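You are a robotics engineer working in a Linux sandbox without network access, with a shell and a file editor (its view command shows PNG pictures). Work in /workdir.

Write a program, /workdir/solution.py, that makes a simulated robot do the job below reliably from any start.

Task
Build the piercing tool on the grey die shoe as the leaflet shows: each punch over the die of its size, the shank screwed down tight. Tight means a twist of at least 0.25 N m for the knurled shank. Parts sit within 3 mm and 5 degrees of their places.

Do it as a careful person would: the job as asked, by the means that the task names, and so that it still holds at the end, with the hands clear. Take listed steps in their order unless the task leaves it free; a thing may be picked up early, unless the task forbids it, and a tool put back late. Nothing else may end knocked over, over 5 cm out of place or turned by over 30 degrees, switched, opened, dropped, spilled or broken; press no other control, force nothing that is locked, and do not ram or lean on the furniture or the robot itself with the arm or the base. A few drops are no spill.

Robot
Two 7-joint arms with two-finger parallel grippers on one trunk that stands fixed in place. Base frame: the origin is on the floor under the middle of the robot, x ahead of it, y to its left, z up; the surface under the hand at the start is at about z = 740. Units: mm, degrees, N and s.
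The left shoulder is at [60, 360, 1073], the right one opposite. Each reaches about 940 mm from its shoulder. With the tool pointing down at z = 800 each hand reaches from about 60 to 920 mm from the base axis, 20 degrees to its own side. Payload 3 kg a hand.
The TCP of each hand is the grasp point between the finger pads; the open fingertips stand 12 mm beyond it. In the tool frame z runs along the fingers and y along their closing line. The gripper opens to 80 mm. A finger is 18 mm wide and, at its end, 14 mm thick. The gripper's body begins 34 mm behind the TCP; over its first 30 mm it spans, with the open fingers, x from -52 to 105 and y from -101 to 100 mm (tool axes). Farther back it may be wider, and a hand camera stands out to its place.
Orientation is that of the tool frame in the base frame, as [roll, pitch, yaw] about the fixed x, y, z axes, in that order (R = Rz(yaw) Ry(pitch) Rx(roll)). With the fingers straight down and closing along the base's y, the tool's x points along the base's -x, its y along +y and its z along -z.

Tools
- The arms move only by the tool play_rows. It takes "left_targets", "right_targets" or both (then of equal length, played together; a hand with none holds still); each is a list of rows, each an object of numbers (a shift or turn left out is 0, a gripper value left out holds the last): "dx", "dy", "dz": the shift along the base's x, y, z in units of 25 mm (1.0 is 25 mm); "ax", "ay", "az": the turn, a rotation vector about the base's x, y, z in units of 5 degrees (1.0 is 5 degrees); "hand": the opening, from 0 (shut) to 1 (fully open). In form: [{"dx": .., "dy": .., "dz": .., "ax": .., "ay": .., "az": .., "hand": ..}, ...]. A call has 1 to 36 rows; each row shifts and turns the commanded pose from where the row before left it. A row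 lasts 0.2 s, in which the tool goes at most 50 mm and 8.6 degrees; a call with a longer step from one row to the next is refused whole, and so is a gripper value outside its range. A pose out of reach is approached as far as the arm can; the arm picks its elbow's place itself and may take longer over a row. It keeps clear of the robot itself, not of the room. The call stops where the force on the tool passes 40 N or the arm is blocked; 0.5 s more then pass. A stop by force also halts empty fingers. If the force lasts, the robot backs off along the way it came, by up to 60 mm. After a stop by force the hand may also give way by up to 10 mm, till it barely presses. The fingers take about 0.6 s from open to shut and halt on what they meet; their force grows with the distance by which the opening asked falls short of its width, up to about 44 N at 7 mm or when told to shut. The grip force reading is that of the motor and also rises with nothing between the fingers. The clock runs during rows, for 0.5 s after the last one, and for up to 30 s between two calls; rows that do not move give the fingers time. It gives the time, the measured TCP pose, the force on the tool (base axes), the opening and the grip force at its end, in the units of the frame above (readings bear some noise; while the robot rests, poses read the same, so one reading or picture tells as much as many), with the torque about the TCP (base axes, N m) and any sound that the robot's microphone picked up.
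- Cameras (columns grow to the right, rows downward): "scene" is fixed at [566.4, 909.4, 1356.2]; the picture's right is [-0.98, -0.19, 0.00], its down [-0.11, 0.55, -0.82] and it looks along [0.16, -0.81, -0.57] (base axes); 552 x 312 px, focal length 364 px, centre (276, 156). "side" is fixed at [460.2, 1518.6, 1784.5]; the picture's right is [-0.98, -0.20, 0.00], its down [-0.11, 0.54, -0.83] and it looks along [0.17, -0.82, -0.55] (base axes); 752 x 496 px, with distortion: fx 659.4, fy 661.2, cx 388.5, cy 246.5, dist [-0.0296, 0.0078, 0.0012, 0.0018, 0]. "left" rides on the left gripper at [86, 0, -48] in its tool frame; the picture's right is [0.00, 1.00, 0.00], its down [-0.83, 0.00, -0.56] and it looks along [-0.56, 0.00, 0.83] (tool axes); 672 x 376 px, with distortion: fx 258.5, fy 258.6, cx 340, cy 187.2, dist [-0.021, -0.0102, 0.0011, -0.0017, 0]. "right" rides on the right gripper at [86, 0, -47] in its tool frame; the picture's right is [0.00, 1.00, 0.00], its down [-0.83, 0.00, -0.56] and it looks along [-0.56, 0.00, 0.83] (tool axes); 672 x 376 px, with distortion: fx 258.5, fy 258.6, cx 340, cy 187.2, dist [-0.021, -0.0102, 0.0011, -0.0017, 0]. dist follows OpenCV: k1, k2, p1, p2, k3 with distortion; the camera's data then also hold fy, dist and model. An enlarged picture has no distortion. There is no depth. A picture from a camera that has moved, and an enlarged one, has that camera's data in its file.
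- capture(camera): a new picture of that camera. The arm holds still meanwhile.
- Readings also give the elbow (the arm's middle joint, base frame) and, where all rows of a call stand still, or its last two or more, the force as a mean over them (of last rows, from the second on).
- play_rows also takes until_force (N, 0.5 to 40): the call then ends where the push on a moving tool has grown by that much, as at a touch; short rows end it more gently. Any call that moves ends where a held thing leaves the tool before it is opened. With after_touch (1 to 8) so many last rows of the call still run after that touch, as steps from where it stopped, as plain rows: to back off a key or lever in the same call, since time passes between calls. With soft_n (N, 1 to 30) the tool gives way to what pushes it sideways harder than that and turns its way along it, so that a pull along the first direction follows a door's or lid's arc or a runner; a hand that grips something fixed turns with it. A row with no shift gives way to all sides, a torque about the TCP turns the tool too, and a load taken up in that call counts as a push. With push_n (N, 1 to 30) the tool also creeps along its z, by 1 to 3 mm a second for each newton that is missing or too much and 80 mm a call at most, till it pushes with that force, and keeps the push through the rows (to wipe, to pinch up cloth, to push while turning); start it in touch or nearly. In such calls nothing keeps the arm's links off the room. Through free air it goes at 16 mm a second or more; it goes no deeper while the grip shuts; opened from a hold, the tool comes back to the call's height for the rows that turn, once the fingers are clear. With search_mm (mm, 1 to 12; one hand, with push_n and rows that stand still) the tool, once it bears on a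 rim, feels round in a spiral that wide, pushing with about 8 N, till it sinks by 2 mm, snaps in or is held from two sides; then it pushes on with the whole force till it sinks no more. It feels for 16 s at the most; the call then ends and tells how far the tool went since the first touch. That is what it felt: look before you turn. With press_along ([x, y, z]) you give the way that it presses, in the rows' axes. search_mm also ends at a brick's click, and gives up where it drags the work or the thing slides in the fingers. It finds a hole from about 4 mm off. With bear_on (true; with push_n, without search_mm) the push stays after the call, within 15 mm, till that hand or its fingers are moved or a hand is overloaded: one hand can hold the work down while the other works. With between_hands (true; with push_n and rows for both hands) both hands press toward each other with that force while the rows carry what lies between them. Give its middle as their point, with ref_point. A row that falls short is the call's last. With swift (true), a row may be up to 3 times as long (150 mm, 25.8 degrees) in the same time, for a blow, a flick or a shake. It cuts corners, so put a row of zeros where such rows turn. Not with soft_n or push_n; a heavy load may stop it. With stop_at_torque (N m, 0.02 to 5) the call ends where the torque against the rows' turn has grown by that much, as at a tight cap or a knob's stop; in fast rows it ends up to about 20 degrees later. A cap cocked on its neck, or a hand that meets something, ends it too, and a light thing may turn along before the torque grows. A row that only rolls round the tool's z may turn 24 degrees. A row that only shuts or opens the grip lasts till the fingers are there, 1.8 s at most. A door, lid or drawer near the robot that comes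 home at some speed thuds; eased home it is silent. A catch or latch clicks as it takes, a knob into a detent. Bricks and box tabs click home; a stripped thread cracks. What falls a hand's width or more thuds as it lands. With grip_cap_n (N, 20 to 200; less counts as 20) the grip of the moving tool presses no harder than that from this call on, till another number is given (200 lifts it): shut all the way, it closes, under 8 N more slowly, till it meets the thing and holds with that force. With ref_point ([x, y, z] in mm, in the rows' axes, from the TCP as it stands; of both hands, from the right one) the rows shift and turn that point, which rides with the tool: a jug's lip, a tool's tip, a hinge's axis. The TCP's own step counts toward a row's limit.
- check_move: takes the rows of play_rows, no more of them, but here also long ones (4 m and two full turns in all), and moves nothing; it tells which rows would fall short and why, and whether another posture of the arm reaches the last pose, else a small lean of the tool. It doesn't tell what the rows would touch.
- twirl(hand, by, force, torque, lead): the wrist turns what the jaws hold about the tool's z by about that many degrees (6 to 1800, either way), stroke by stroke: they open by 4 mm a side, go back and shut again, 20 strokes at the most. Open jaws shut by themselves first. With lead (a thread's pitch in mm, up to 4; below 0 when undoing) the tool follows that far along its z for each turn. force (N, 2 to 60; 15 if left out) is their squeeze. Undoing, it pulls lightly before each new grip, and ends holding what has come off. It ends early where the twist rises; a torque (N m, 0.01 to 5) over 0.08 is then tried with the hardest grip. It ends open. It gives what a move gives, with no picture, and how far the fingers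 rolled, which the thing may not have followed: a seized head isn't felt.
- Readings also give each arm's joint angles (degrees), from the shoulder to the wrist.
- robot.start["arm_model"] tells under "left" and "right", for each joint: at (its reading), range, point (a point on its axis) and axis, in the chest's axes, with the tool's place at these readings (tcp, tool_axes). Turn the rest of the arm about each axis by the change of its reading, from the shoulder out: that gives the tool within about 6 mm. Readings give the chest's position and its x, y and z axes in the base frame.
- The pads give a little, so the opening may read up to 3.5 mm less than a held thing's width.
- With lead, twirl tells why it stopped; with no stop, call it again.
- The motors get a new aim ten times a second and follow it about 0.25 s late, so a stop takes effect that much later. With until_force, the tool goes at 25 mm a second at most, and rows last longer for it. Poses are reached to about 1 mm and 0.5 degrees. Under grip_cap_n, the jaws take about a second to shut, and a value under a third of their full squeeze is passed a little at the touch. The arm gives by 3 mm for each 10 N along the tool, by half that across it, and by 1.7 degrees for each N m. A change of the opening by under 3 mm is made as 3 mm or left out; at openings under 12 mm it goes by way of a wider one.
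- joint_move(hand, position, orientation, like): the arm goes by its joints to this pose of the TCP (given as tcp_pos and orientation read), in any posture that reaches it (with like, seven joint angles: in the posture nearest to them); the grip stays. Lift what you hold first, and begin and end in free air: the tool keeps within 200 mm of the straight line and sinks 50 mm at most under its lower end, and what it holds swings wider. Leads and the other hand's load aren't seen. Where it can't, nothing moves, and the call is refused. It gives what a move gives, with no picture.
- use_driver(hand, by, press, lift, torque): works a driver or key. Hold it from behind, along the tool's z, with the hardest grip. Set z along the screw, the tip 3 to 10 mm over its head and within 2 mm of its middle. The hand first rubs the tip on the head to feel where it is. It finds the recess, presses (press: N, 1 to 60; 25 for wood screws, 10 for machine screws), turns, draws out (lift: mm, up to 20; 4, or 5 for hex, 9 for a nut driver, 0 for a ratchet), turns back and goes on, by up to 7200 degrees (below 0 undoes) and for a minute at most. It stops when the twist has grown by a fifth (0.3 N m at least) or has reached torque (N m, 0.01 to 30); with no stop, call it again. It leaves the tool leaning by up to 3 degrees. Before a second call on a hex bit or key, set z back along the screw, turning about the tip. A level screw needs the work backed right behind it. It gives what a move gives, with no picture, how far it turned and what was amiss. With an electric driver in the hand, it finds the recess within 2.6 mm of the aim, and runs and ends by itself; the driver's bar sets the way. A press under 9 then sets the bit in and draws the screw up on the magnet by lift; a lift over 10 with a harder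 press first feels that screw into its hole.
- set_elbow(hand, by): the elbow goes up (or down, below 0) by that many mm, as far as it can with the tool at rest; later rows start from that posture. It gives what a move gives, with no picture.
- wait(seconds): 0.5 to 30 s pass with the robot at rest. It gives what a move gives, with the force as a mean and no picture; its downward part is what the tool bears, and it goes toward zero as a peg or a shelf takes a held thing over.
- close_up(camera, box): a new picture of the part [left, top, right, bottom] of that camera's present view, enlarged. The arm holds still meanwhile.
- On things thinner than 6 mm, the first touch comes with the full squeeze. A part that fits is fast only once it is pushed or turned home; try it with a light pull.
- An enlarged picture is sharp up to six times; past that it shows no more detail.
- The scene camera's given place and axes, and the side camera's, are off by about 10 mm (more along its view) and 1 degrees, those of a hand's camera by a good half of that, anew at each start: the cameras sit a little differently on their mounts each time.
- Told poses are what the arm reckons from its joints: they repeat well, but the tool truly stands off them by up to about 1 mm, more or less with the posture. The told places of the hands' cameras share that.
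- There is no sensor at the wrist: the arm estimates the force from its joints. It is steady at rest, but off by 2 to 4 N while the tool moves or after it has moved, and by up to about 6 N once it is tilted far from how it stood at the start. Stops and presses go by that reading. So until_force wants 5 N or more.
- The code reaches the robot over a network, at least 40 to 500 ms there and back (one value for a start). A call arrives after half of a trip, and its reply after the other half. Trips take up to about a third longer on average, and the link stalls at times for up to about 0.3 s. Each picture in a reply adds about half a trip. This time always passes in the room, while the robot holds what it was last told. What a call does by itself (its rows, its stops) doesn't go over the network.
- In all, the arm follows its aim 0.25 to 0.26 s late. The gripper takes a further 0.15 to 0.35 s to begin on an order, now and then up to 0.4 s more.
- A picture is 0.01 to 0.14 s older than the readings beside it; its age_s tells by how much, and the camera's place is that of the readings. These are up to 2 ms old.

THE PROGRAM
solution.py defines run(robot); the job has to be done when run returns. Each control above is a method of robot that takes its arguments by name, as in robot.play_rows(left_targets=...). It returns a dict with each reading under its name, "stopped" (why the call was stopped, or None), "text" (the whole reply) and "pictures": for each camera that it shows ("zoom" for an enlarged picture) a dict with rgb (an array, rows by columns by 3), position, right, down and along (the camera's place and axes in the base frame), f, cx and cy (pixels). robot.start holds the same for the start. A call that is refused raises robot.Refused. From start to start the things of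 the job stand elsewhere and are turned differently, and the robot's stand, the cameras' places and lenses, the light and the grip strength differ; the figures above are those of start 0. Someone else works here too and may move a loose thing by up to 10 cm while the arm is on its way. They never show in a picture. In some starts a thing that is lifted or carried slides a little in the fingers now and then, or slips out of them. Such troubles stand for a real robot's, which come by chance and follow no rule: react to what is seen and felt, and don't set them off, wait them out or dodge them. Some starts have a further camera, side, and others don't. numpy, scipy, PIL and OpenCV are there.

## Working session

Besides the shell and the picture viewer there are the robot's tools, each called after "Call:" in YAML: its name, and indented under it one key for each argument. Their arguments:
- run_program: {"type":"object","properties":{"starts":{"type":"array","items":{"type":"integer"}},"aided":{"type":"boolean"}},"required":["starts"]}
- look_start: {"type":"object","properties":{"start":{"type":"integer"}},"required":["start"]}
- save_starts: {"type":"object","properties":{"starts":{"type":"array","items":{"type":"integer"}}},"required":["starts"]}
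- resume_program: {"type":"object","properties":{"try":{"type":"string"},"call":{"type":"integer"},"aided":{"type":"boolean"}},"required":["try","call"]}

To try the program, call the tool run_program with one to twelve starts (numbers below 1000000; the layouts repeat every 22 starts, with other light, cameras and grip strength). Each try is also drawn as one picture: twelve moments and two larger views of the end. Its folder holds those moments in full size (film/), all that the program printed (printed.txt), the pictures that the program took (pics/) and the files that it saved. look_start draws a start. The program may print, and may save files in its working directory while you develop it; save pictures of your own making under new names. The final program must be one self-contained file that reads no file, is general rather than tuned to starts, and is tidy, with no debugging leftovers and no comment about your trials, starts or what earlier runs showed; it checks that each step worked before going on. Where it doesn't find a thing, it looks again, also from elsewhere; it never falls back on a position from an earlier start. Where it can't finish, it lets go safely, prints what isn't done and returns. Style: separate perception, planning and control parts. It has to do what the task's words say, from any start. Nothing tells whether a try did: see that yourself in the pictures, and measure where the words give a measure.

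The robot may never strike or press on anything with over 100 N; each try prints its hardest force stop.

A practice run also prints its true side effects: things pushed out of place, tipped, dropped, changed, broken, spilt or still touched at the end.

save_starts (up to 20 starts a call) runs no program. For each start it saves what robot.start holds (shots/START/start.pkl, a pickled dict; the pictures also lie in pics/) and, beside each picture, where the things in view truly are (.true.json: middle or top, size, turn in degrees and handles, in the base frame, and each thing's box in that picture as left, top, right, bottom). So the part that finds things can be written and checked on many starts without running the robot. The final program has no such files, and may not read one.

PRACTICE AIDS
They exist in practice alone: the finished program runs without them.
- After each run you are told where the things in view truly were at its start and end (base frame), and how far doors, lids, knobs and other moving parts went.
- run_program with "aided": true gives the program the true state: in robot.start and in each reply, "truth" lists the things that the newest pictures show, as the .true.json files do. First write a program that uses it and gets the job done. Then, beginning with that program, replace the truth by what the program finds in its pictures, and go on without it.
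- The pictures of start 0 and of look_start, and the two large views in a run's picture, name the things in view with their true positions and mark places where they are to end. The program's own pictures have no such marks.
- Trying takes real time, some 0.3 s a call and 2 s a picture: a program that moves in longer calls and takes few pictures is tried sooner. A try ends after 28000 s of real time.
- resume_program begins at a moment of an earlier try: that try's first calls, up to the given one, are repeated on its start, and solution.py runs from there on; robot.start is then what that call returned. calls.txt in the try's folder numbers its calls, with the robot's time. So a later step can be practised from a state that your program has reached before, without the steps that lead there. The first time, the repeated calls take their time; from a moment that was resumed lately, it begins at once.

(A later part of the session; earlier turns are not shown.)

```bash
cd /workdir && ls && wc -l src/* dev/*.py && cat src/a_geometry.py
```

```text
dev
pics
runs
shots
solution.py
src
start0
v
  222 src/a_geometry.py
   18 src/b_parts.py
  205 src/c_vision.py
   50 dev/ba0.py
   30 dev/ba1.py
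   46 dev/base.py
   14 dev/lib.py
  296 dev/proto_base.py
   14 dev/sheet.py
   20 dev/t1.py
   16 dev/t2.py
   18 dev/topview.py
  949 total
"""Builds the piercing tool on the die shoe, step by step as its leaflet shows.

Units are mm, degrees, N and s. Poses are 4 x 4 matrices in the base frame. A part's own frame
has its origin in the middle of its foot and z up; the x of a plate points to its large hole.
"""
import itertools
import math
from dataclasses import dataclass, field

import cv2
import numpy as np
from scipy.optimize import least_squares
from scipy.spatial.transform import Rotation

# ----------------------------------------------------------------------------------------------
# Geometry
# ----------------------------------------------------------------------------------------------

UP = np.array([0.0, 0.0, 1.0])


def unit(v):
    v = np.asarray(v, float)
    return v / np.maximum(np.linalg.norm(v, axis=-1, keepdims=True), 1e-12)


def turn(vector):
    """The rotation matrix of a rotation vector in degrees."""
    return cv2.Rodrigues(np.radians(np.asarray(vector, float)))[0]


def turn_vector(matrix):
    return Rotation.from_matrix(matrix).as_rotvec(degrees=True)


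def frame(position=(0, 0, 0), rotation=None):
    pose = np.eye(4)
    pose[:3, 3] = position
    if rotation is not None:
        pose[:3, :3] = rotation
    return pose


def upright(position, yaw=0.0):
    return frame(position, turn([0, 0, yaw]))


def inverse(pose):
    return frame(-pose[:3, :3].T @ pose[:3, 3], pose[:3, :3].T)


def apply(pose, points):
    return np.asarray(points, float) @ pose[:3, :3].T + pose[:3, 3]


def shifted(pose, by):
    return frame(by) @ pose


def raised(pose, by):
    return shifted(pose, UP * by)


def yaw_of(pose):
    return math.degrees(math.atan2(pose[1, 0], pose[0, 0]))


def angle_between(a, b):
    return math.degrees(math.acos(np.clip(unit(a) @ unit(b), -1, 1)))


def lean_of(pose):
    return angle_between(pose[:3, 2], UP)


def wrap(angle):
    return (angle + 180) % 360 - 180


@dataclass
class Box:
    low: tuple
    high: tuple

    def blocks(self, points, eye):
        """Which of the sight lines from the points to the eye pass through the solid."""
        ray = eye - points
        ray = np.where(np.abs(ray) < 1e-9, 1e-9, ray)
        a, b = (self.low - points) / ray, (self.high - points) / ray
        return np.maximum(np.minimum(a, b).max(1), 0) < np.minimum(np.maximum(a, b).min(1), 1)

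    def distance(self, points):
        out = np.maximum(self.low - points, points - self.high)
        return np.linalg.norm(np.maximum(out, 0), axis=-1) + np.minimum(out.max(-1), 0)


@dataclass
class Cylinder:
    radius: float
    low: float
    high: float

    def blocks(self, points, eye):
        ray = eye - points
        rise = np.where(np.abs(ray[:, 2]) < 1e-9, 1e-9, ray[:, 2])
        t0, t1 = (self.low - points[:, 2]) / rise, (self.high - points[:, 2]) / rise
        a = (ray[:, :2] ** 2).sum(1) + 1e-9
        b = (ray[:, :2] * points[:, :2]).sum(1)
        gap = b * b - a * ((points[:, :2] ** 2).sum(1) - self.radius ** 2)
        root = np.sqrt(np.maximum(gap, 0))
        enter = np.maximum(np.maximum(np.minimum(t0, t1), (-b - root) / a), 0)
        leave = np.minimum(np.minimum(np.maximum(t0, t1), (-b + root) / a), 1)
        return (gap > 0) & (enter < leave)

    def distance(self, points):
        out = np.stack([np.hypot(points[..., 0], points[..., 1]) - self.radius,
                        np.maximum(self.low - points[..., 2], points[..., 2] - self.high)], -1)
        return np.linalg.norm(np.maximum(out, 0), axis=-1) + np.minimum(out.max(-1), 0)


def ring(radius, z, x=0.0, spacing=1.5):
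    """Points and tangents of a level circle, as rows of six numbers."""
    a = np.linspace(0, 2 * np.pi, max(20, int(2 * np.pi * radius / spacing)), endpoint=False)
    c, s, o = np.cos(a), np.sin(a), np.zeros_like(a)
    return np.stack([x + radius * c, radius * s, o + z, -s, c, o], 1)


def line(start, end, spacing=1.5):
    start, end = np.asarray(start, float), np.asarray(end, float)
    count = max(1, int(np.linalg.norm(end - start) / spacing))
    t = ((np.arange(count) + 0.5) / count)[:, None]
    return np.hstack([start + t * (end - start), np.tile(unit(end - start), (count, 1))])


def rounded_rectangle(length, width, corner, z, spacing=3.0):
    a, b = length / 2 - corner, width / 2 - corner
    arcs = ring(corner, z, spacing=spacing)
    arcs[:, :2] += np.sign(arcs[:, :2] + 1e-9) * [a, b]
    sides = [line([-s * a, -s * width / 2, z], [s * a, -s * width / 2, z], spacing) for s in (1, -1)]
    ends = [line([s * length / 2, -s * b, z], [s * length / 2, s * b, z], spacing) for s in (1, -1)]
    return np.vstack([arcs] + sides + ends)


class Turned:
    """A part made on a lathe: its outer profile of (radius, height) pairs, and its bore."""

    round = True

    def __init__(self, profile, bore=0.0):
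        self.profile, self.bore = np.array(profile, float), bore
        self.radius, self.height = self.profile.max(0)
        steps = list(zip(self.profile[:-1], self.profile[1:]))
        self.flanks = [(a, b) for a, b in steps if b[1] - a[1] > 1.6]
        self.solids = [Cylinder(max(a[0], b[0]), a[1], b[1]) for a, b in steps if b[1] > a[1]]
        self.core = [Cylinder(min(a[0], b[0]) - 0.15, a[1] + 0.05, b[1] - 0.05)
                     for a, b in steps if b[1] > a[1]]
        rings = [ring(r, z) for r, z in self.profile]
        self.rims = np.vstack(rings + [ring(bore, z) for z in (0, self.height) if bore])

    def edges(self, eye):
        """The edges that can be seen from this point of the part's frame."""
        bearing, away = math.atan2(eye[1], eye[0]), math.hypot(eye[0], eye[1])
        found = [self.rims]
        for (r0, z0), (r1, z1) in self.flanks:
            facing = (r0 + (r1 - r0) / (z1 - z0) * (eye[2] - z0)) / max(away, 1e-6)
            for side in (-1, 1) if abs(facing) < 1 else ():
                a = bearing + side * math.acos(facing)
                c, s = math.cos(a), math.sin(a)
                found.append(line([r0 * c, r0 * s, z0], [r1 * c, r1 * s, z1]))
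        return unhidden(np.vstack(found), eye, self.core)


class Slab:
    """A plate with round corners and a row of chamfered holes, each (x, radius, chamfer)."""

    round = False

    def __init__(self, length, width, height, corner, holes, rings=()):
        self.length, self.width, self.height, self.holes = length, width, height, holes
        self.radius = math.hypot(length, width) / 2
        self.solids = [Box((-length / 2, -width / 2, 0), (length / 2, width / 2, height))]
        self.core = [Box((0.6 - length / 2, 0.6 - width / 2, 0.4),
                         (length / 2 - 0.6, width / 2 - 0.6, height - 0.4))]
        face = [rounded_rectangle(length - 0.6, width - 0.6, corner, height - 0.3)]
        face += [ring(r + chamfer, height, x) for x, r, chamfer in holes]
        face += [ring(r, height, x) for x, r in rings]
        self.face = np.vstack(face)
        self.foot = rounded_rectangle(length, width, corner, 0.3, spacing=6.0)
        self.throats = np.vstack([np.zeros((0, 6))] + [ring(r, height - c, x) for x, r, c in holes if c])

    def edges(self, eye):
        sight = unit(eye - self.throats[:, :3])
        inward = np.cross(UP, self.throats[:, 3:])
        lit = (sight * (inward + UP)).sum(1) > 0.6
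        outward = np.cross(self.foot[:, 3:], UP)
        near = (unit(eye - self.foot[:, :3]) * outward).sum(1) > 0.15
        return np.vstack([self.face, self.throats[lit], self.foot[near]])


def unhidden(edges, eye, solids):
    keep = np.ones(len(edges), bool)
    for solid in solids:
        keep &= ~solid.blocks(edges[:, :3], eye)
    return edges[keep]


@dataclass
class Body:
    """Solids at a pose: something that hides the view or must not be run into."""
    solids: list
    pose: np.ndarray

    def blocks(self, points, eye):
        back = inverse(self.pose)
        points, eye = apply(back, points), apply(back, eye)
        return np.any([solid.blocks(points, eye) for solid in self.solids], 0)

    def distance(self, points):
        points = apply(inverse(self.pose), points)
        return np.min([solid.distance(points) for solid in self.solids], 0)
```

```bash
cd /workdir && cat src/b_parts.py src/c_vision.py dev/lib.py
```

```text
# ----------------------------------------------------------------------------------------------
# The parts
# ----------------------------------------------------------------------------------------------

SHOE = Slab(150, 76, 24, 8, [(-50, 8.25, 0.9), (-15, 9.25, 0.9), (15, 11.25, 0.9), (50, 8.25, 0.9)])
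STRIPPER = Slab(136, 44, 14, 7, [(-50, 8.6, 1.0), (-15, 4.6, 1.0), (15, 6.6, 1.0), (50, 8.6, 1.0)])
TOP_PLATE = Slab(136, 52, 16, 7, [(-50, 8.3, 1.0), (-15, 4.3, 0.8), (0, 5.3, 0.8), (15, 6.3, 0.8), (50, 8.3, 1.0)],
                 rings=[(-50, 11.5), (50, 11.5)])
SMALL_BUTTON = Turned([(8, 0), (9, 1), (9, 15), (8.2, 16)], bore=4.5)
LARGE_BUTTON = Turned([(10, 0), (11, 1), (11, 15), (10.2, 16)], bore=6.5)
PILLAR = Turned([(6, 0), (8, 4), (8, 88), (6, 92)])
SPRING = Turned([(14.5, 0), (14.5, 32)], bore=9)
SMALL_PUNCH = Turned([(4, 0), (4, 56), (6.5, 56), (6.5, 66)])
LARGE_PUNCH = Turned([(6, 0), (6, 56), (8.5, 56), (8.5, 66)])
SHANK = Turned([(5, 0), (5, 18), (24, 18), (24, 26), (12.5, 26), (12.5, 52)])
RACK = Slab(210, 36, 24, 4, [(-75, 9, 0), (-25, 9, 0), (25, 5, 0), (75, 7, 0)], rings=[(-97, 2.5), (97, 2.5)])


# ----------------------------------------------------------------------------------------------
# Perception: fitting shapes to the edges in a picture
# ----------------------------------------------------------------------------------------------

class View:
    """A picture and the pose of its camera, corrected by what is known of the camera's mount."""

    def __init__(self, picture, mount=np.eye(4), screens=()):
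        self.rgb = np.ascontiguousarray(picture["rgb"])
        axes = np.stack([picture["right"], picture["down"], picture["along"]], 1)
        u, _, vt = np.linalg.svd(axes)
        self.told = frame(picture["position"], u @ vt)
        self.pose = self.told @ mount
        self.focal = np.array([picture["f"], picture.get("fy", picture["f"])], float)
        self.centre = np.array([picture["cx"], picture["cy"]], float) - 0.5
        self.dist = picture.get("dist")
        self.size = np.array(self.rgb.shape[1::-1])
        self.screens = list(screens)
        self._slopes = {}

    @property
    def eye(self):
        return self.pose[:3, 3]

    def project(self, points, pose=None):
        local = apply(inverse(self.pose if pose is None else pose), points)
        xy = local[..., :2] / np.maximum(local[..., 2:], 1.0)
        if self.dist is not None:
            k1, k2, p1, p2, k3 = self.dist
            x, y = np.clip(xy[..., 0], -1.7, 1.7), np.clip(xy[..., 1], -1.1, 1.1)
            r2 = x * x + y * y
            gain = 1 + r2 * (k1 + r2 * (k2 + r2 * k3))
            xy = np.stack([x * gain + 2 * p1 * x * y + p2 * (r2 + 2 * x * x),
                           y * gain + p1 * (r2 + 2 * y * y) + 2 * p2 * x * y], -1)
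        return xy * self.focal + self.centre

    def scale(self, point):
        """Pixels to the millimetre at this point."""
        return self.focal[0] / max(apply(inverse(self.pose), point)[2], 1.0)

    def inside(self, pixels, margin=2):
        return ((pixels >= margin) & (pixels <= self.size - 1 - margin)).all(-1)

    def sees(self, points, others=()):
        seen = self.inside(self.project(points))
        for body in itertools.chain(self.screens, others):
            seen &= ~body.blocks(points, self.eye)
        return seen

    def colours(self, points):
        return sample(self.rgb, self.project(points)).astype(np.float32)

    def slopes(self, blur):
        """The structure tensor (xx, xy, yy) of the colours, in units of the picture's grain."""
        if blur not in self._slopes:
            tone = cv2.GaussianBlur(np.sqrt(self.rgb.astype(np.float32) + 8), (0, 0), blur)
            dx, dy = (cv2.Scharr(tone, -1, a, 1 - a, scale=1 / 32) for a in (1, 0))
            tensor = np.dstack([(dx * dx).sum(2), (dx * dy).sum(2), (dy * dy).sum(2)])
            grain = np.median(tensor[..., 0] + tensor[..., 2]) + (0.02 / blur) ** 2
            self._slopes[blur] = (tensor / grain).astype(np.float32)
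        return self._slopes[blur]

    def edge_strength(self, pixels, normals, blur):
        """How steeply the colour changes across a line through each pixel, and not along it."""
        xx, xy, yy = np.moveaxis(sample(self.slopes(blur), pixels), -1, 0)
        nx, ny = normals[..., 0], normals[..., 1]
        across = xx * nx * nx + 2 * xy * nx * ny + yy * ny * ny
        steep = np.sqrt(np.maximum(across, 0)) - 1.5 * np.sqrt(np.maximum(xx + yy - across, 0))
        return np.maximum(steep, 0) * self.inside(pixels)


def sample(image, pixels):
    flat = np.asarray(pixels, np.float32).reshape(-1, 2)
    count = len(flat)
    padded = np.zeros((-(-max(count, 1) // 1024) * 1024, 2), np.float32)
    padded[:count] = flat
    values = cv2.remap(image, padded.reshape(-1, 1024, 2), None, cv2.INTER_LINEAR,
                       borderMode=cv2.BORDER_REPLICATE)
    return values.reshape(len(padded), -1)[:count].reshape(np.shape(pixels)[:-1] + image.shape[2:])


def credit(strength):
    """How much an edge of this strength counts, from 0 to 1."""
    return strength ** 2 / (strength ** 2 + 9.0)


def outline(view, shape, pose, others=()):
    """The shape's edge points in sight (in its own frame), and their normals in the picture."""
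    edges = shape.edges(apply(inverse(pose), view.eye))
    edges = edges[view.sees(apply(pose, edges[:, :3]), others)]
    step = view.project(apply(pose, edges[:, :3] + 0.1 * edges[:, 3:])) - view.project(apply(pose, edges[:, :3]))
    return edges[:, :3], unit(step[:, ::-1] * [1, -1])


def nudged(pose, change, pivot):
    """The pose shifted by change[:3] and turned by change[3:] about the pivot (base axes)."""
    rotation = turn(change[3:])
    return frame(pivot + change[:3] - rotation @ pivot, rotation) @ pose


@dataclass
class Match:
    pose: np.ndarray
    score: float
    count: int = 0
    spread: np.ndarray = None


def sweep(view, shape, poses, shifts, others=(), keep=3):
    """The best of all these poses under all these shifts, judged by the edges under the outline."""
    step = np.sort(np.linalg.norm(shifts - shifts[0], axis=1))[min(1, len(shifts) - 1)]
    blur = float(np.clip(round(0.5 * step * view.scale(poses[0][:3, 3])), 1, 4))
    found = []
    for pose in poses:
        points, normals = outline(view, shape, pose, others)
        if len(points) < 15:
            continue
        some = np.linspace(0, len(points) - 1, min(len(points), 160)).astype(int)
        pixels = view.project(apply(pose, points[some])[None] + shifts[:, None])
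        strength = view.edge_strength(pixels, normals[some][None], blur)
        scores = (strength / (strength + 8)).mean(1)
        for _ in range(keep):
            best = scores.argmax()
            found.append(Match(shifted(pose, shifts[best]), float(scores[best])))
            scores[np.linalg.norm(shifts - shifts[best], axis=1) < 2.5 * step] = -1
    return sorted(found, key=lambda match: -match.score)[:keep]


def grid(*axes):
    """All shifts along the given (direction, reach, step) axes."""
    shifts = np.zeros((1, 3))
    for direction, reach, step in axes:
        count = int(round(reach / step))
        along = np.arange(-count, count + 1)[:, None] * step * np.asarray(direction, float)
        shifts = (shifts[:, None] + along[None]).reshape(-1, 3)
    return shifts


def level_grid(reach, step):
    return grid(((1, 0, 0), reach, step), ((0, 1, 0), reach, step))


def edge_candidates(view, pixels, normals, reach):
    """Offsets and credits of the edges that cross each normal within the reach."""
    t = np.arange(-math.ceil(reach) - 1, math.ceil(reach) + 1.1, 0.5)
    strength = view.edge_strength(pixels[:, None] + t[:, None] * normals[:, None], normals[:, None], 1.0)
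    before, here, after = strength[:, :-2], strength[:, 1:-1], strength[:, 2:]
    peak = (here > before) & (here >= after)
    offsets = t[1:-1] + 0.25 * (before - after) / np.minimum(before - 2 * here + after, -1e-6) * peak
    return offsets, credit(here) * peak * (0.5 + 0.5 * here / (here.max(1, keepdims=True) + 1e-6))


def refine(views, shape, start, doubt, others=(), prior=None, reach=1.5):
    """Pulls the shape's outline onto the edges in the views.

    doubt is the 6 x 6 covariance of the prior pose's shift and turn about the shape's middle.
    """
    prior = start if prior is None else prior
    middle = np.array([0, 0, shape.height / 2])
    stiffness = np.linalg.inv(doubt)
    pose, score, count, normal_matrix = start, 0.0, 0, stiffness
    for widths in ((0.6, 0.45, 0.35, 0.25), (0.3, 0.2, 0.12), (0.0, 0.0, 0.0)):
        pivot, rows = apply(pose, middle), []
        for view in views:
            points, normals = outline(view, shape, pose, others)
            pixels = view.project(apply(pose, points))
            slope = np.stack([((view.project(apply(nudged(pose, 0.01 * axis, pivot), points)) - pixels)
                               * normals).sum(1) / 0.01 for axis in np.eye(6)], 1)
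            span = max(reach * view.scale(pivot), 2.5)
            rows.append((slope, span) + edge_candidates(view, pixels, normals, span))
        count = sum(len(row[0]) for row in rows)
        if count < 15:
            return Match(start, 0.0, count, doubt)
        strayed = np.r_[pivot - apply(prior, middle), turn_vector(pose[:3, :3] @ prior[:3, :3].T)]
        change = np.zeros(6)
        for width in np.repeat(widths, 2):
            normal_matrix, pull, score = stiffness.copy(), -stiffness @ strayed, 0.0
            for slope, span, offsets, credits in rows:
                sigma = max(width * span, 0.9)
                miss = offsets - (slope @ change)[:, None]
                weights = credits * np.exp(-0.5 * (miss / sigma) ** 2)
                total = weights.sum(1)
                aim = (weights * offsets).sum(1) / (total + 1e-9)
                trust = total / (total + 0.25) / (4 * sigma ** 2)
                normal_matrix += slope.T @ (slope * trust[:, None])
                pull += slope.T @ (aim * trust)
                score += weights.max(1).sum() / count
            change = np.linalg.solve(normal_matrix, pull)
        pose = nudged(pose, change, pivot)
    return Match(pose, float(score), count, np.linalg.inv(normal_matrix))


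def doubt_of(shift, spin, axes=np.eye(3)):
    """A covariance from the doubts in shift (mm) and turn (degrees) along the given axes."""
    both = np.kron(np.eye(2), axes)
    return both @ np.diag(np.r_[shift, spin].astype(float) ** 2) @ both.T


def locate(view, shape, poses, shifts, doubt, others=(), keep=3):
    """The best match of the shape near the given poses."""
    matches = [refine([view], shape, rough.pose, doubt, others)
               for rough in sweep(view, shape, poses, shifts, others, keep)]
    return max(matches, key=lambda match: match.score, default=Match(poses[0], 0.0, 0, doubt))


import glob,pickle,sys
exec(''.join(open(f).read() for f in sorted(glob.glob('/workdir/src/*.py'))))
np.set_printoptions(suppress=True,linewidth=200,precision=2)
def overlay(view,items,k=2,others=()):
    im=cv2.resize(view.rgb[...,::-1],None,fx=k,fy=k,interpolation=cv2.INTER_CUBIC)
    for shape,pose in items:
        p,n=outline(view,shape,pose,others)
        for u in view.project(apply(pose,p)): cv2.circle(im,tuple(int(round(((c+.5)*k-.5)*16)) for c in u),12,(0,255,0),-1,cv2.LINE_AA,4)
    return im
def tile(ims,cols,out):
    h=max(i.shape[0] for i in ims); w=max(i.shape[1] for i in ims)
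    ims=[cv2.copyMakeBorder(i,0,h-i.shape[0],0,w-i.shape[1],0) for i in ims]
    while len(ims)%cols: ims.append(ims[0]*0)
    cv2.imwrite(out,np.vstack([np.hstack(ims[i:i+cols]) for i in range(0,len(ims),cols)]))
```

```bash
cd /workdir && cat solution.py; cat dev/t1.py
```

```text
"""Builds the piercing tool on the die shoe, step by step as its leaflet shows.

Units are mm, degrees, N and s. Poses are 4 x 4 matrices in the base frame. A part's own frame
has its origin in the middle of its foot and z up; the x of a plate points to its large hole.
"""
import itertools
import math
from dataclasses import dataclass, field

import cv2
import numpy as np
from scipy.optimize import least_squares
from scipy.spatial.transform import Rotation

# ----------------------------------------------------------------------------------------------
# Geometry
# ----------------------------------------------------------------------------------------------

UP = np.array([0.0, 0.0, 1.0])


def unit(v):
    v = np.asarray(v, float)
    return v / np.maximum(np.linalg.norm(v, axis=-1, keepdims=True), 1e-12)


def turn(vector):
    """The rotation matrix of a rotation vector in degrees."""
    return cv2.Rodrigues(np.radians(np.asarray(vector, float)))[0]


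def turn_vector(matrix):
    return Rotation.from_matrix(matrix).as_rotvec(degrees=True)


def frame(position=(0, 0, 0), rotation=None):
    pose = np.eye(4)
    pose[:3, 3] = position
    if rotation is not None:
        pose[:3, :3] = rotation
    return pose


def upright(position, yaw=0.0):
    return frame(position, turn([0, 0, yaw]))


def inverse(pose):
    return frame(-pose[:3, :3].T @ pose[:3, 3], pose[:3, :3].T)


def apply(pose, points):
    return np.asarray(points, float) @ pose[:3, :3].T + pose[:3, 3]


def shifted(pose, by):
    return frame(by) @ pose


def raised(pose, by):
    return shifted(pose, UP * by)


def yaw_of(pose):
    return math.degrees(math.atan2(pose[1, 0], pose[0, 0]))


def angle_between(a, b):
    return math.degrees(math.acos(np.clip(unit(a) @ unit(b), -1, 1)))


def lean_of(pose):
    return angle_between(pose[:3, 2], UP)


def wrap(angle):
    return (angle + 180) % 360 - 180


@dataclass
class Box:
    low: tuple
    high: tuple

    def blocks(self, points, eye):
        """Which of the sight lines from the points to the eye pass through the solid."""
        ray = eye - points
        ray = np.where(np.abs(ray) < 1e-9, 1e-9, ray)
        a, b = (self.low - points) / ray, (self.high - points) / ray
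        return np.maximum(np.minimum(a, b).max(1), 0) < np.minimum(np.maximum(a, b).min(1), 1)

    def distance(self, points):
        out = np.maximum(self.low - points, points - self.high)
        return np.linalg.norm(np.maximum(out, 0), axis=-1) + np.minimum(out.max(-1), 0)


@dataclass
class Cylinder:
    radius: float
    low: float
    high: float

    def blocks(self, points, eye):
        ray = eye - points
        rise = np.where(np.abs(ray[:, 2]) < 1e-9, 1e-9, ray[:, 2])
        t0, t1 = (self.low - points[:, 2]) / rise, (self.high - points[:, 2]) / rise
        a = (ray[:, :2] ** 2).sum(1) + 1e-9
        b = (ray[:, :2] * points[:, :2]).sum(1)
        gap = b * b - a * ((points[:, :2] ** 2).sum(1) - self.radius ** 2)
        root = np.sqrt(np.maximum(gap, 0))
        enter = np.maximum(np.maximum(np.minimum(t0, t1), (-b - root) / a), 0)
        leave = np.minimum(np.minimum(np.maximum(t0, t1), (-b + root) / a), 1)
        return (gap > 0) & (enter < leave)

    def distance(self, points):
        out = np.stack([np.hypot(points[..., 0], points[..., 1]) - self.radius,
                        np.maximum(self.low - points[..., 2], points[..., 2] - self.high)], -1)
        return np.linalg.norm(np.maximum(out, 0), axis=-1) + np.minimum(out.max(-1), 0)


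def ring(radius, z, x=0.0, spacing=1.5):
    """Points and tangents of a level circle, as rows of six numbers."""
    a = np.linspace(0, 2 * np.pi, max(20, int(2 * np.pi * radius / spacing)), endpoint=False)
    c, s, o = np.cos(a), np.sin(a), np.zeros_like(a)
    return np.stack([x + radius * c, radius * s, o + z, -s, c, o], 1)


def line(start, end, spacing=1.5):
    start, end = np.asarray(start, float), np.asarray(end, float)
    count = max(1, int(np.linalg.norm(end - start) / spacing))
    t = ((np.arange(count) + 0.5) / count)[:, None]
    return np.hstack([start + t * (end - start), np.tile(unit(end - start), (count, 1))])


def rounded_rectangle(length, width, corner, z, spacing=3.0):
    a, b = length / 2 - corner, width / 2 - corner
    arcs = ring(corner, z, spacing=spacing)
    arcs[:, :2] += np.sign(arcs[:, :2] + 1e-9) * [a, b]
    sides = [line([-s * a, -s * width / 2, z], [s * a, -s * width / 2, z], spacing) for s in (1, -1)]
    ends = [line([s * length / 2, -s * b, z], [s * length / 2, s * b, z], spacing) for s in (1, -1)]
    return np.vstack([arcs] + sides + ends)


class Turned:
    """A part made on a lathe: its outer profile of (radius, height) pairs, and its bore."""

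    round = True

    def __init__(self, profile, bore=0.0):
        self.profile, self.bore = np.array(profile, float), bore
        self.radius, self.height = self.profile.max(0)
        steps = list(zip(self.profile[:-1], self.profile[1:]))
        self.flanks = [(a, b) for a, b in steps if b[1] - a[1] > 1.6]
        self.solids = [Cylinder(max(a[0], b[0]), a[1], b[1]) for a, b in steps if b[1] > a[1]]
        self.core = [Cylinder(min(a[0], b[0]) - 0.15, a[1] + 0.05, b[1] - 0.05)
                     for a, b in steps if b[1] > a[1]]
        rings = [ring(r, z) for r, z in self.profile]
        self.rims = np.vstack(rings + [ring(bore, z) for z in (0, self.height) if bore])

    def edges(self, eye):
        """The edges that can be seen from this point of the part's frame."""
        bearing, away = math.atan2(eye[1], eye[0]), math.hypot(eye[0], eye[1])
        found = [self.rims]
        for (r0, z0), (r1, z1) in self.flanks:
            facing = (r0 + (r1 - r0) / (z1 - z0) * (eye[2] - z0)) / max(away, 1e-6)
            for side in (-1, 1) if abs(facing) < 1 else ():
                a = bearing + side * math.acos(facing)
                c, s = math.cos(a), math.sin(a)
                found.append(line([r0 * c, r0 * s, z0], [r1 * c, r1 * s, z1]))
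        return unhidden(np.vstack(found), eye, self.core)


class Slab:
    """A plate with round corners and a row of chamfered holes, each (x, radius, chamfer)."""

    round = False

    def __init__(self, length, width, height, corner, holes, rings=()):
        self.length, self.width, self.height, self.holes = length, width, height, holes
        self.radius = math.hypot(length, width) / 2
        self.solids = [Box((-length / 2, -width / 2, 0), (length / 2, width / 2, height))]
        self.core = [Box((0.6 - length / 2, 0.6 - width / 2, 0.4),
                         (length / 2 - 0.6, width / 2 - 0.6, height - 0.4))]
        face = [rounded_rectangle(length - 0.6, width - 0.6, corner, height - 0.3)]
        face += [ring(r + chamfer, height, x) for x, r, chamfer in holes]
        face += [ring(r, height, x) for x, r in rings]
        self.face = np.vstack(face)
        self.foot = rounded_rectangle(length, width, corner, 0.3, spacing=6.0)
        self.throats = np.vstack([np.zeros((0, 6))] + [ring(r, height - c, x) for x, r, c in holes if c])

    def edges(self, eye):
        sight = unit(eye - self.throats[:, :3])
        inward = np.cross(UP, self.throats[:, 3:])
        lit = (sight * (inward + UP)).sum(1) > 0.6
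        outward = np.cross(self.foot[:, 3:], UP)
        near = (unit(eye - self.foot[:, :3]) * outward).sum(1) > 0.15
        return np.vstack([self.face, self.throats[lit], self.foot[near]])


def unhidden(edges, eye, solids):
    keep = np.ones(len(edges), bool)
    for solid in solids:
        keep &= ~solid.blocks(edges[:, :3], eye)
    return edges[keep]


@dataclass
class Body:
    """Solids at a pose: something that hides the view or must not be run into."""
    solids: list
    pose: np.ndarray

    def blocks(self, points, eye):
        back = inverse(self.pose)
        points, eye = apply(back, points), apply(back, eye)
        return np.any([solid.blocks(points, eye) for solid in self.solids], 0)

    def distance(self, points):
        points = apply(inverse(self.pose), points)
        return np.min([solid.distance(points) for solid in self.solids], 0)


np.set_printoptions(suppress=True,linewidth=200,precision=2)
R0=Rotation.from_euler('xyz',[180,0,180],degrees=True).as_matrix()
def att(h,t=0): return turn([0,0,h])@turn([0,t,0])@R0
class Arm:
    shared={}
    def __init__(s,robot,side):
        s.r=robot; s.side=side; Arm.shared['last']=robot.start
        s.sh=np.array([60,360 if side=='left' else -360]); s.sync()
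    def sync(s):
        R=s.pose[:3,:3]; s.t=math.degrees(math.asin(R[2,0])); y=math.degrees(math.atan2(-R[0,1],R[1,1])); 
        g=s.get('joint angles')[6]+s.az(s.p); s.h=g+wrap(y-g)
    def get(s,k): return Arm.shared['last'][s.side+'_'+k]
    @property
    def p(s): return np.array(s.get('tcp_pos'))
    @property
    def pose(s): return frame(s.p,Rotation.from_euler('xyz',s.get('orientation'),degrees=True).as_matrix())
    def az(s,p): return math.degrees(math.atan2(p[1]-s.sh[1],p[0]-s.sh[0]))
    def call(s,name,**kw):
        r=getattr(s.r,name)(**kw); Arm.shared['last']=r
        ex=[l for l in r['text'].split('\n') if not l.startswith(('left_','right_','chest','time','left joints','right joints','stops so far'))]
        if ex: print('   !',[e[:230] for e in ex])
        return r
    def rows(s,rows,**kw): return s.call('play_rows',**{s.side+'_targets':rows},**kw)
    def go(s,p,h=None,t=None,hand=None,step=35,**kw):
        h=s.h if h is None else h; t=s.t if t is None else t; p=np.array(p,float); s.sync()
        n=int(max(1,np.ceil(np.linalg.norm(p-s.p)/step),np.ceil(np.hypot(h-s.h,t-s.t)/7.5)))
        P=s.pose; rows=[]
        for i in range(1,n+1):
            Q=frame(s.p+(p-s.p)*i/n,att(s.h+(h-s.h)*i/n,s.t+(t-s.t)*i/n))
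            while i<n and s.margin(Q)<10: Q[:2,3]+=unit(s.sh-Q[:2,3])
            d=(Q[:3,3]-P[:3,3])/25; a=turn_vector(Q[:3,:3]@P[:3,:3].T)/5; P=Q
            rows.append(dict(zip(('dx','dy','dz','ax','ay','az'),map(float,[*d,*a]))))
        if hand is not None: rows[0]['hand']=hand/80
        for i in range(0,n,36): r=s.rows(rows[i:i+36],**kw)
        s.h,s.t=h,t
        return r
    def margin(s,Q):
        z=Q[:3,2]; d=np.r_[s.sh,1073]-(Q[:3,3]-207*z); a=d@z
        return 719.3-np.hypot(a,np.linalg.norm(d-a*z)-88)
    def push(s,f,n=8,**kw):
        s.rows([{'dz':0.}]*n,push_n=f,press_along=[0,0,-1],**({'soft_n':2} if not kw else kw)); s.st(f'  push{f}{kw}')
    def exact(s,p,**kw):
        s.go(p,**kw)
        for i in range(3):
            if np.linalg.norm((s.p-p)[:2])<.35: break
            s.go(p)
    def grip(s,w,**kw): s.rows([{'hand':w/80}],**kw); s.rows([{'dx':0.}]*2)
    def st(s,tag): print(tag,'t',Arm.shared['last']['time'],s.p,s.get('orientation'),'F',s.get('ft_force'),'M',s.get('moment'),'w',s.get('grip_width'),s.get('grip_force'),np.round(s.get('joint angles')).astype(int))
def truth(robot,name,cam='scene'):
    for t in robot.capture(camera=cam)['truth']:
        if name in t['name']: print('      truth',t['name'],t['centre'],t['yaw'],t['tilt'])
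def look(robot,P,w=260,cam='scene'):
    c=CAM[cam]
    d=np.array(P)-c['position']; z=d@c['along']; u=c['cx']+c['f']*(d@c['right'])/z; v=c['cy']+c['f']*(d@c['down'])/z; h=w/2*c['f']/z
    return robot.close_up(camera=cam,box=[float(u-h),float(v-h*9/16),float(u+h),float(v+h*9/16)])
CAM={}

def pick(A,p,h,t,w,safe=880):
    A.go([*A.p[:2],max(A.p[2],safe)])
    A.go([*p[:2],safe],h,t,hand=w); A.exact(np.array(p)+[0,0,25]); A.exact(p,step=10); A.grip(0); A.st(' gripped')
    A.go([*p[:2],p[2]+30],step=6); A.st(' out'); A.go([*p[:2],safe]); A.st(' lifted'); robot_.capture(camera=A.side)
def put(A,p,h,t,w,travel,name,safe=880,F=22):
    p=np.array(p,float)
    A.go([*p[:2],safe],h,t); A.go(p+[0,0,travel+8],step=20); A.exact(p+[0,0,travel+3]); A.st(' hover'); robot_.capture(camera=A.side)
    A.push(5,6)
    if A.p[2]>p[2]+travel-2.5: A.push(8,4,search_mm=3)
    for f in (5,10,16,F):
        if A.p[2]>p[2]+1: A.push(f,int(6+(A.p[2]-p[2])/3))
    A.push(1,6); look(robot_,[790,130,810])
    A.grip(w); A.st(' open'); A.go([*A.p[:2],safe],step=20); truth(robot_,name)
def press(A,p,h,t,safe=880):
    p=np.array(p,float); A.go([*p[:2],safe],h,t,hand=0); A.exact(p+[0,0,14])
    for f in (10,20,30): A.push(f,10)
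    A.push(1,6); A.go([*p[:2],safe])
def run(robot):
    global robot_; robot_=robot
    CAM.update(robot.start['pictures'])
    L=Arm(robot,'left'); R=Arm(robot,'right')
    R.go([500,-380,1000])
    print('large button'); pick(L,[722.7,-19.4,760],-20,0,36); put(L,[789.3,115,778],0,0,32,8,'large die'); press(L,[790,115,778],0,0); truth(robot,'large die')
    print('small button'); pick(L,[711.8,110.4,760],0,0,32); put(L,[789.3,145,778],0,0,28,8,'small die'); press(L,[790,145,778],0,0); truth(robot,'small die')
    print('pillar 1'); pick(L,[820,-60,826],-209,32,32,safe=895); put(L,[790,180,824],-194,32,30,24,'pillar',safe=895)
    L.go([600,380,980])
    print('pillar 2'); pick(R,[820,-110,826],-162,28,32,safe=895); put(R,[790,80,824],-149,28,30,24,'pillar',safe=895)
    R.go([550,-300,980])
    print('stripper'); y=-69.6; u=np.array([math.cos(math.radians(y)),math.sin(math.radians(y)),0])
    pick(L,np.array([630.5,409,758])-13*u,y,0,62,safe=880); put(L,[790,143,784],-90,0,58,73,'stripper',safe=880,F=16)
    print('spring 1'); pick(L,[838.2,308,768],0,0,44,safe=890); put(L,[790,80,808],0,0,42,59,'spring',safe=890,F=16)
    print('spring 2'); pick(L,[853,361,768],0,0,44,safe=890); put(L,[790,180,808],0,0,42,59,'spring',safe=890,F=16)
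    print('top'); pick(L,[729.5,269.4,756],-88.8,0,68,safe=890); put(L,[790,130,828],-90,0,66,27,'top plate',safe=890,F=16)
    L.go([600,380,980])
    print('large punch'); pick(R,[820,-210,811],-169,38,30,safe=925); put(R,[790,115,843],-147,38,28,52,'large punch',safe=925,F=16)
    print('small punch'); pick(R,[820,-160,811],-165,42,28,safe=925); put(R,[790,145,843],-145,42,24,52,'small punch',safe=925,F=16)
    R.go([500,-400,1000])
    print('shank'); pick(L,[700,-180,790],-220,24,40,safe=900)
    L.go([790,130,900],-197,24); L.exact(np.array([790,130,876.])); robot.capture(camera='left'); L.push(5); look(robot,[790,130,840]); truth(robot,'shank')
exec(open('/workdir/dev/lib.py').read())
import time
D=pickle.load(open('dev/geo0.pkl','rb'))
M={}
for side in('left','right'):
    obs=[]
    for d in D:
        if d['name']=='shoe' and d['side']==side:
            v=View(d['pic']); t=time.time()
            m=locate(v,SHOE,[upright([788,133,740],-90)],level_grid(14,1),doubt_of([5,5,5],[1.5,1.5,1.5]))
            m=refine([v],SHOE,m.pose,doubt_of([5,5,5],[1.5,1.5,1.5]))
            print(apply(m.pose,[0,0,24]),turn_vector(m.pose[:3,:3]@turn([0,0,90])),round(m.score,2),m.count,round(time.time()-t,2))
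            obs.append((v,m))
    K=np.array([[x,y,24] for x in(-60,0,60) for y in(-25,25)])
    def res(x):
        mount=frame(x[:3],turn(x[3:6])); P=upright(x[6:9],x[9])
        return np.concatenate([((v.project(apply(P,K),v.told@mount)-v.project(apply(m.pose,K)))/v.scale(m.pose[:3,3])).ravel()/.3 for v,m in obs]+[x[:3]/4,x[3:6]/.5]+([(x[6:]-S)*3] if side=='right' else []))
    x=least_squares(res,np.r_[np.zeros(6),790,130,740,-90],loss='soft_l1').x; print(side,x,res(x).std()*.3); S=x[6:]
    M[side]=frame(x[:3],turn(x[3:6]))
pickle.dump(M,open('dev/mounts0.pkl','wb'))
```

View /workdir/start0/pics/000_scene.png

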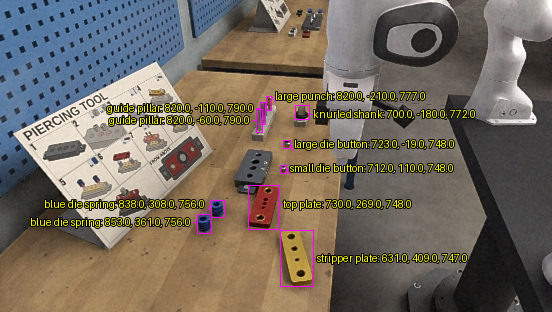

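```bash
cd /workdir && ls runs runs/010_start0 shots shots/0 shots/0/* | head -80; ls runs/010_start0/pics | head -80; cat shots/0/pics/*scene.true.json | head -c 3000
```

```text
shots/0/start.pkl

runs:
002_start0
003_start0
004_start0
005_start0
006_start0
007_start0
008_start0
009_start0
010_start0

runs/010_start0:
calls.txt
film
film.png
pics
printed.txt
solution.py

shots:
0
1
10
11
12
13
14
15
16
17
18
19
2
3
4
5
6
7
8
9

shots/0:
pics
start.pkl

shots/0/pics:
000_left.json
000_left.png
000_left.true.json
000_right.json
000_right.png
000_right.true.json
000_scene.json
000_scene.png
000_scene.true.json
000_side.json
000_side.png
000_side.true.json
000_left.json
000_left.png
000_right.json
000_right.png
000_scene.json
000_scene.png
000_side.json
000_side.png
018_left.json
018_left.png
026_left.json
026_left.png
036_zoom.json
036_zoom.png
041_scene.json
041_scene.png
055_scene.json
055_scene.png
071_left.json
071_left.png
080_left.json
080_left.png
090_zoom.json
090_zoom.png
095_scene.json
095_scene.png
107_scene.json
107_scene.png
122_left.json
122_left.png
129_left.json
129_left.png
137_zoom.json
137_zoom.png
142_scene.json
142_scene.png
171_right.json
171_right.png
185_right.json
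185_right.png
190_zoom.json
190_zoom.png
195_scene.json
195_scene.png
212_left.json
212_left.png
216_left.json
216_left.png
222_zoom.json
222_zoom.png
227_scene.json
227_scene.png
237_left.json
237_left.png
243_left.json
243_left.png
249_zoom.json
249_zoom.png
253_scene.json
253_scene.png
265_left.json
265_left.png
270_left.json
270_left.png
274_zoom.json
274_zoom.png
278_scene.json
278_scene.png
291_left.json
291_left.png
296_left.json
296_left.png
300_zoom.json
300_zoom.png
304_scene.json
304_scene.png
333_right.json
333_right.png
346_right.json
346_right.png
{"time_s": 0.0, "things": [{"name": "stripper plate", "centre": [631.0, 409.0, 747.0], "size": [136.0, 44.0, 14.0], "yaw": -70.0, "tilt": 0, "foot_top_z": [740.0, 754.0], "box": [280, 230, 313, 286]}, {"name": "top plate", "centre": [730.0, 269.0, 748.0], "size": [136.0, 52.0, 16.0], "yaw": -89.0, "tilt": 0, "foot_top_z": [740.0, 756.0], "box": [248, 185, 279, 229]}, {"name": "guide pillar", "centre": [820.0, -60.0, 790.0], "size": [16.0, 16.0, 92.0], "yaw": -90.0, "tilt": 0, "foot_top_z": [744.0, 836.0], "box": [256, 109, 262, 132]}, {"name": "small die button", "centre": [712.0, 110.0, 748.0], "size": [18.0, 18.0, 16.0], "yaw": -68.0, "tilt": 0, "foot_top_z": [740.0, 756.0], "box": [280, 165, 286, 173]}, {"name": "blue die spring", "centre": [838.0, 308.0, 756.0], "size": [29.0, 29.0, 32.0], "yaw": -67.0, "tilt": 0, "foot_top_z": [740.0, 772.0], "box": [211, 200, 224, 217]}, {"name": "small punch", "centre": [820.0, -160.0, 777.0], "size": [13.0, 13.0, 66.0], "yaw": -90.0, "tilt": 0, "foot_top_z": [744.0, 810.0]}, {"name": "guide pillar", "centre": [820.0, -110.0, 790.0], "size": [16.0, 16.0, 92.0], "yaw": -90.0, "tilt": 0, "foot_top_z": [744.0, 836.0], "box": [260, 102, 265, 124]}, {"name": "large die button",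 "centre": [723.0, -19.0, 748.0], "size": [22.0, 22.0, 16.0], "yaw": -93.0, "tilt": 0, "foot_top_z": [740.0, 756.0], "box": [283, 140, 290, 148]}, {"name": "blue die spring", "centre": [853.0, 361.0, 756.0], "size": [29.0, 29.0, 32.0], "yaw": -76.0, "tilt": 0, "foot_top_z": [740.0, 772.0], "box": [197, 214, 211, 233]}, {"name": "large punch", "centre": [820.0, -210.0, 777.0], "size": [17.0, 17.0, 66.0], "yaw": -90.0, "tilt": 0, "foot_top_z": [744.0, 810.0], "box": [266, 96, 271, 110]}, {"name": "knurled shank", "centre": [700.0, -180.0, 772.0], "size": [48.0, 48.0, 52.0], "yaw": -90.0, "tilt": 0, "foot_top_z": [746.0, 798.0], "box": [295, 105, 309, 119]}]}
```

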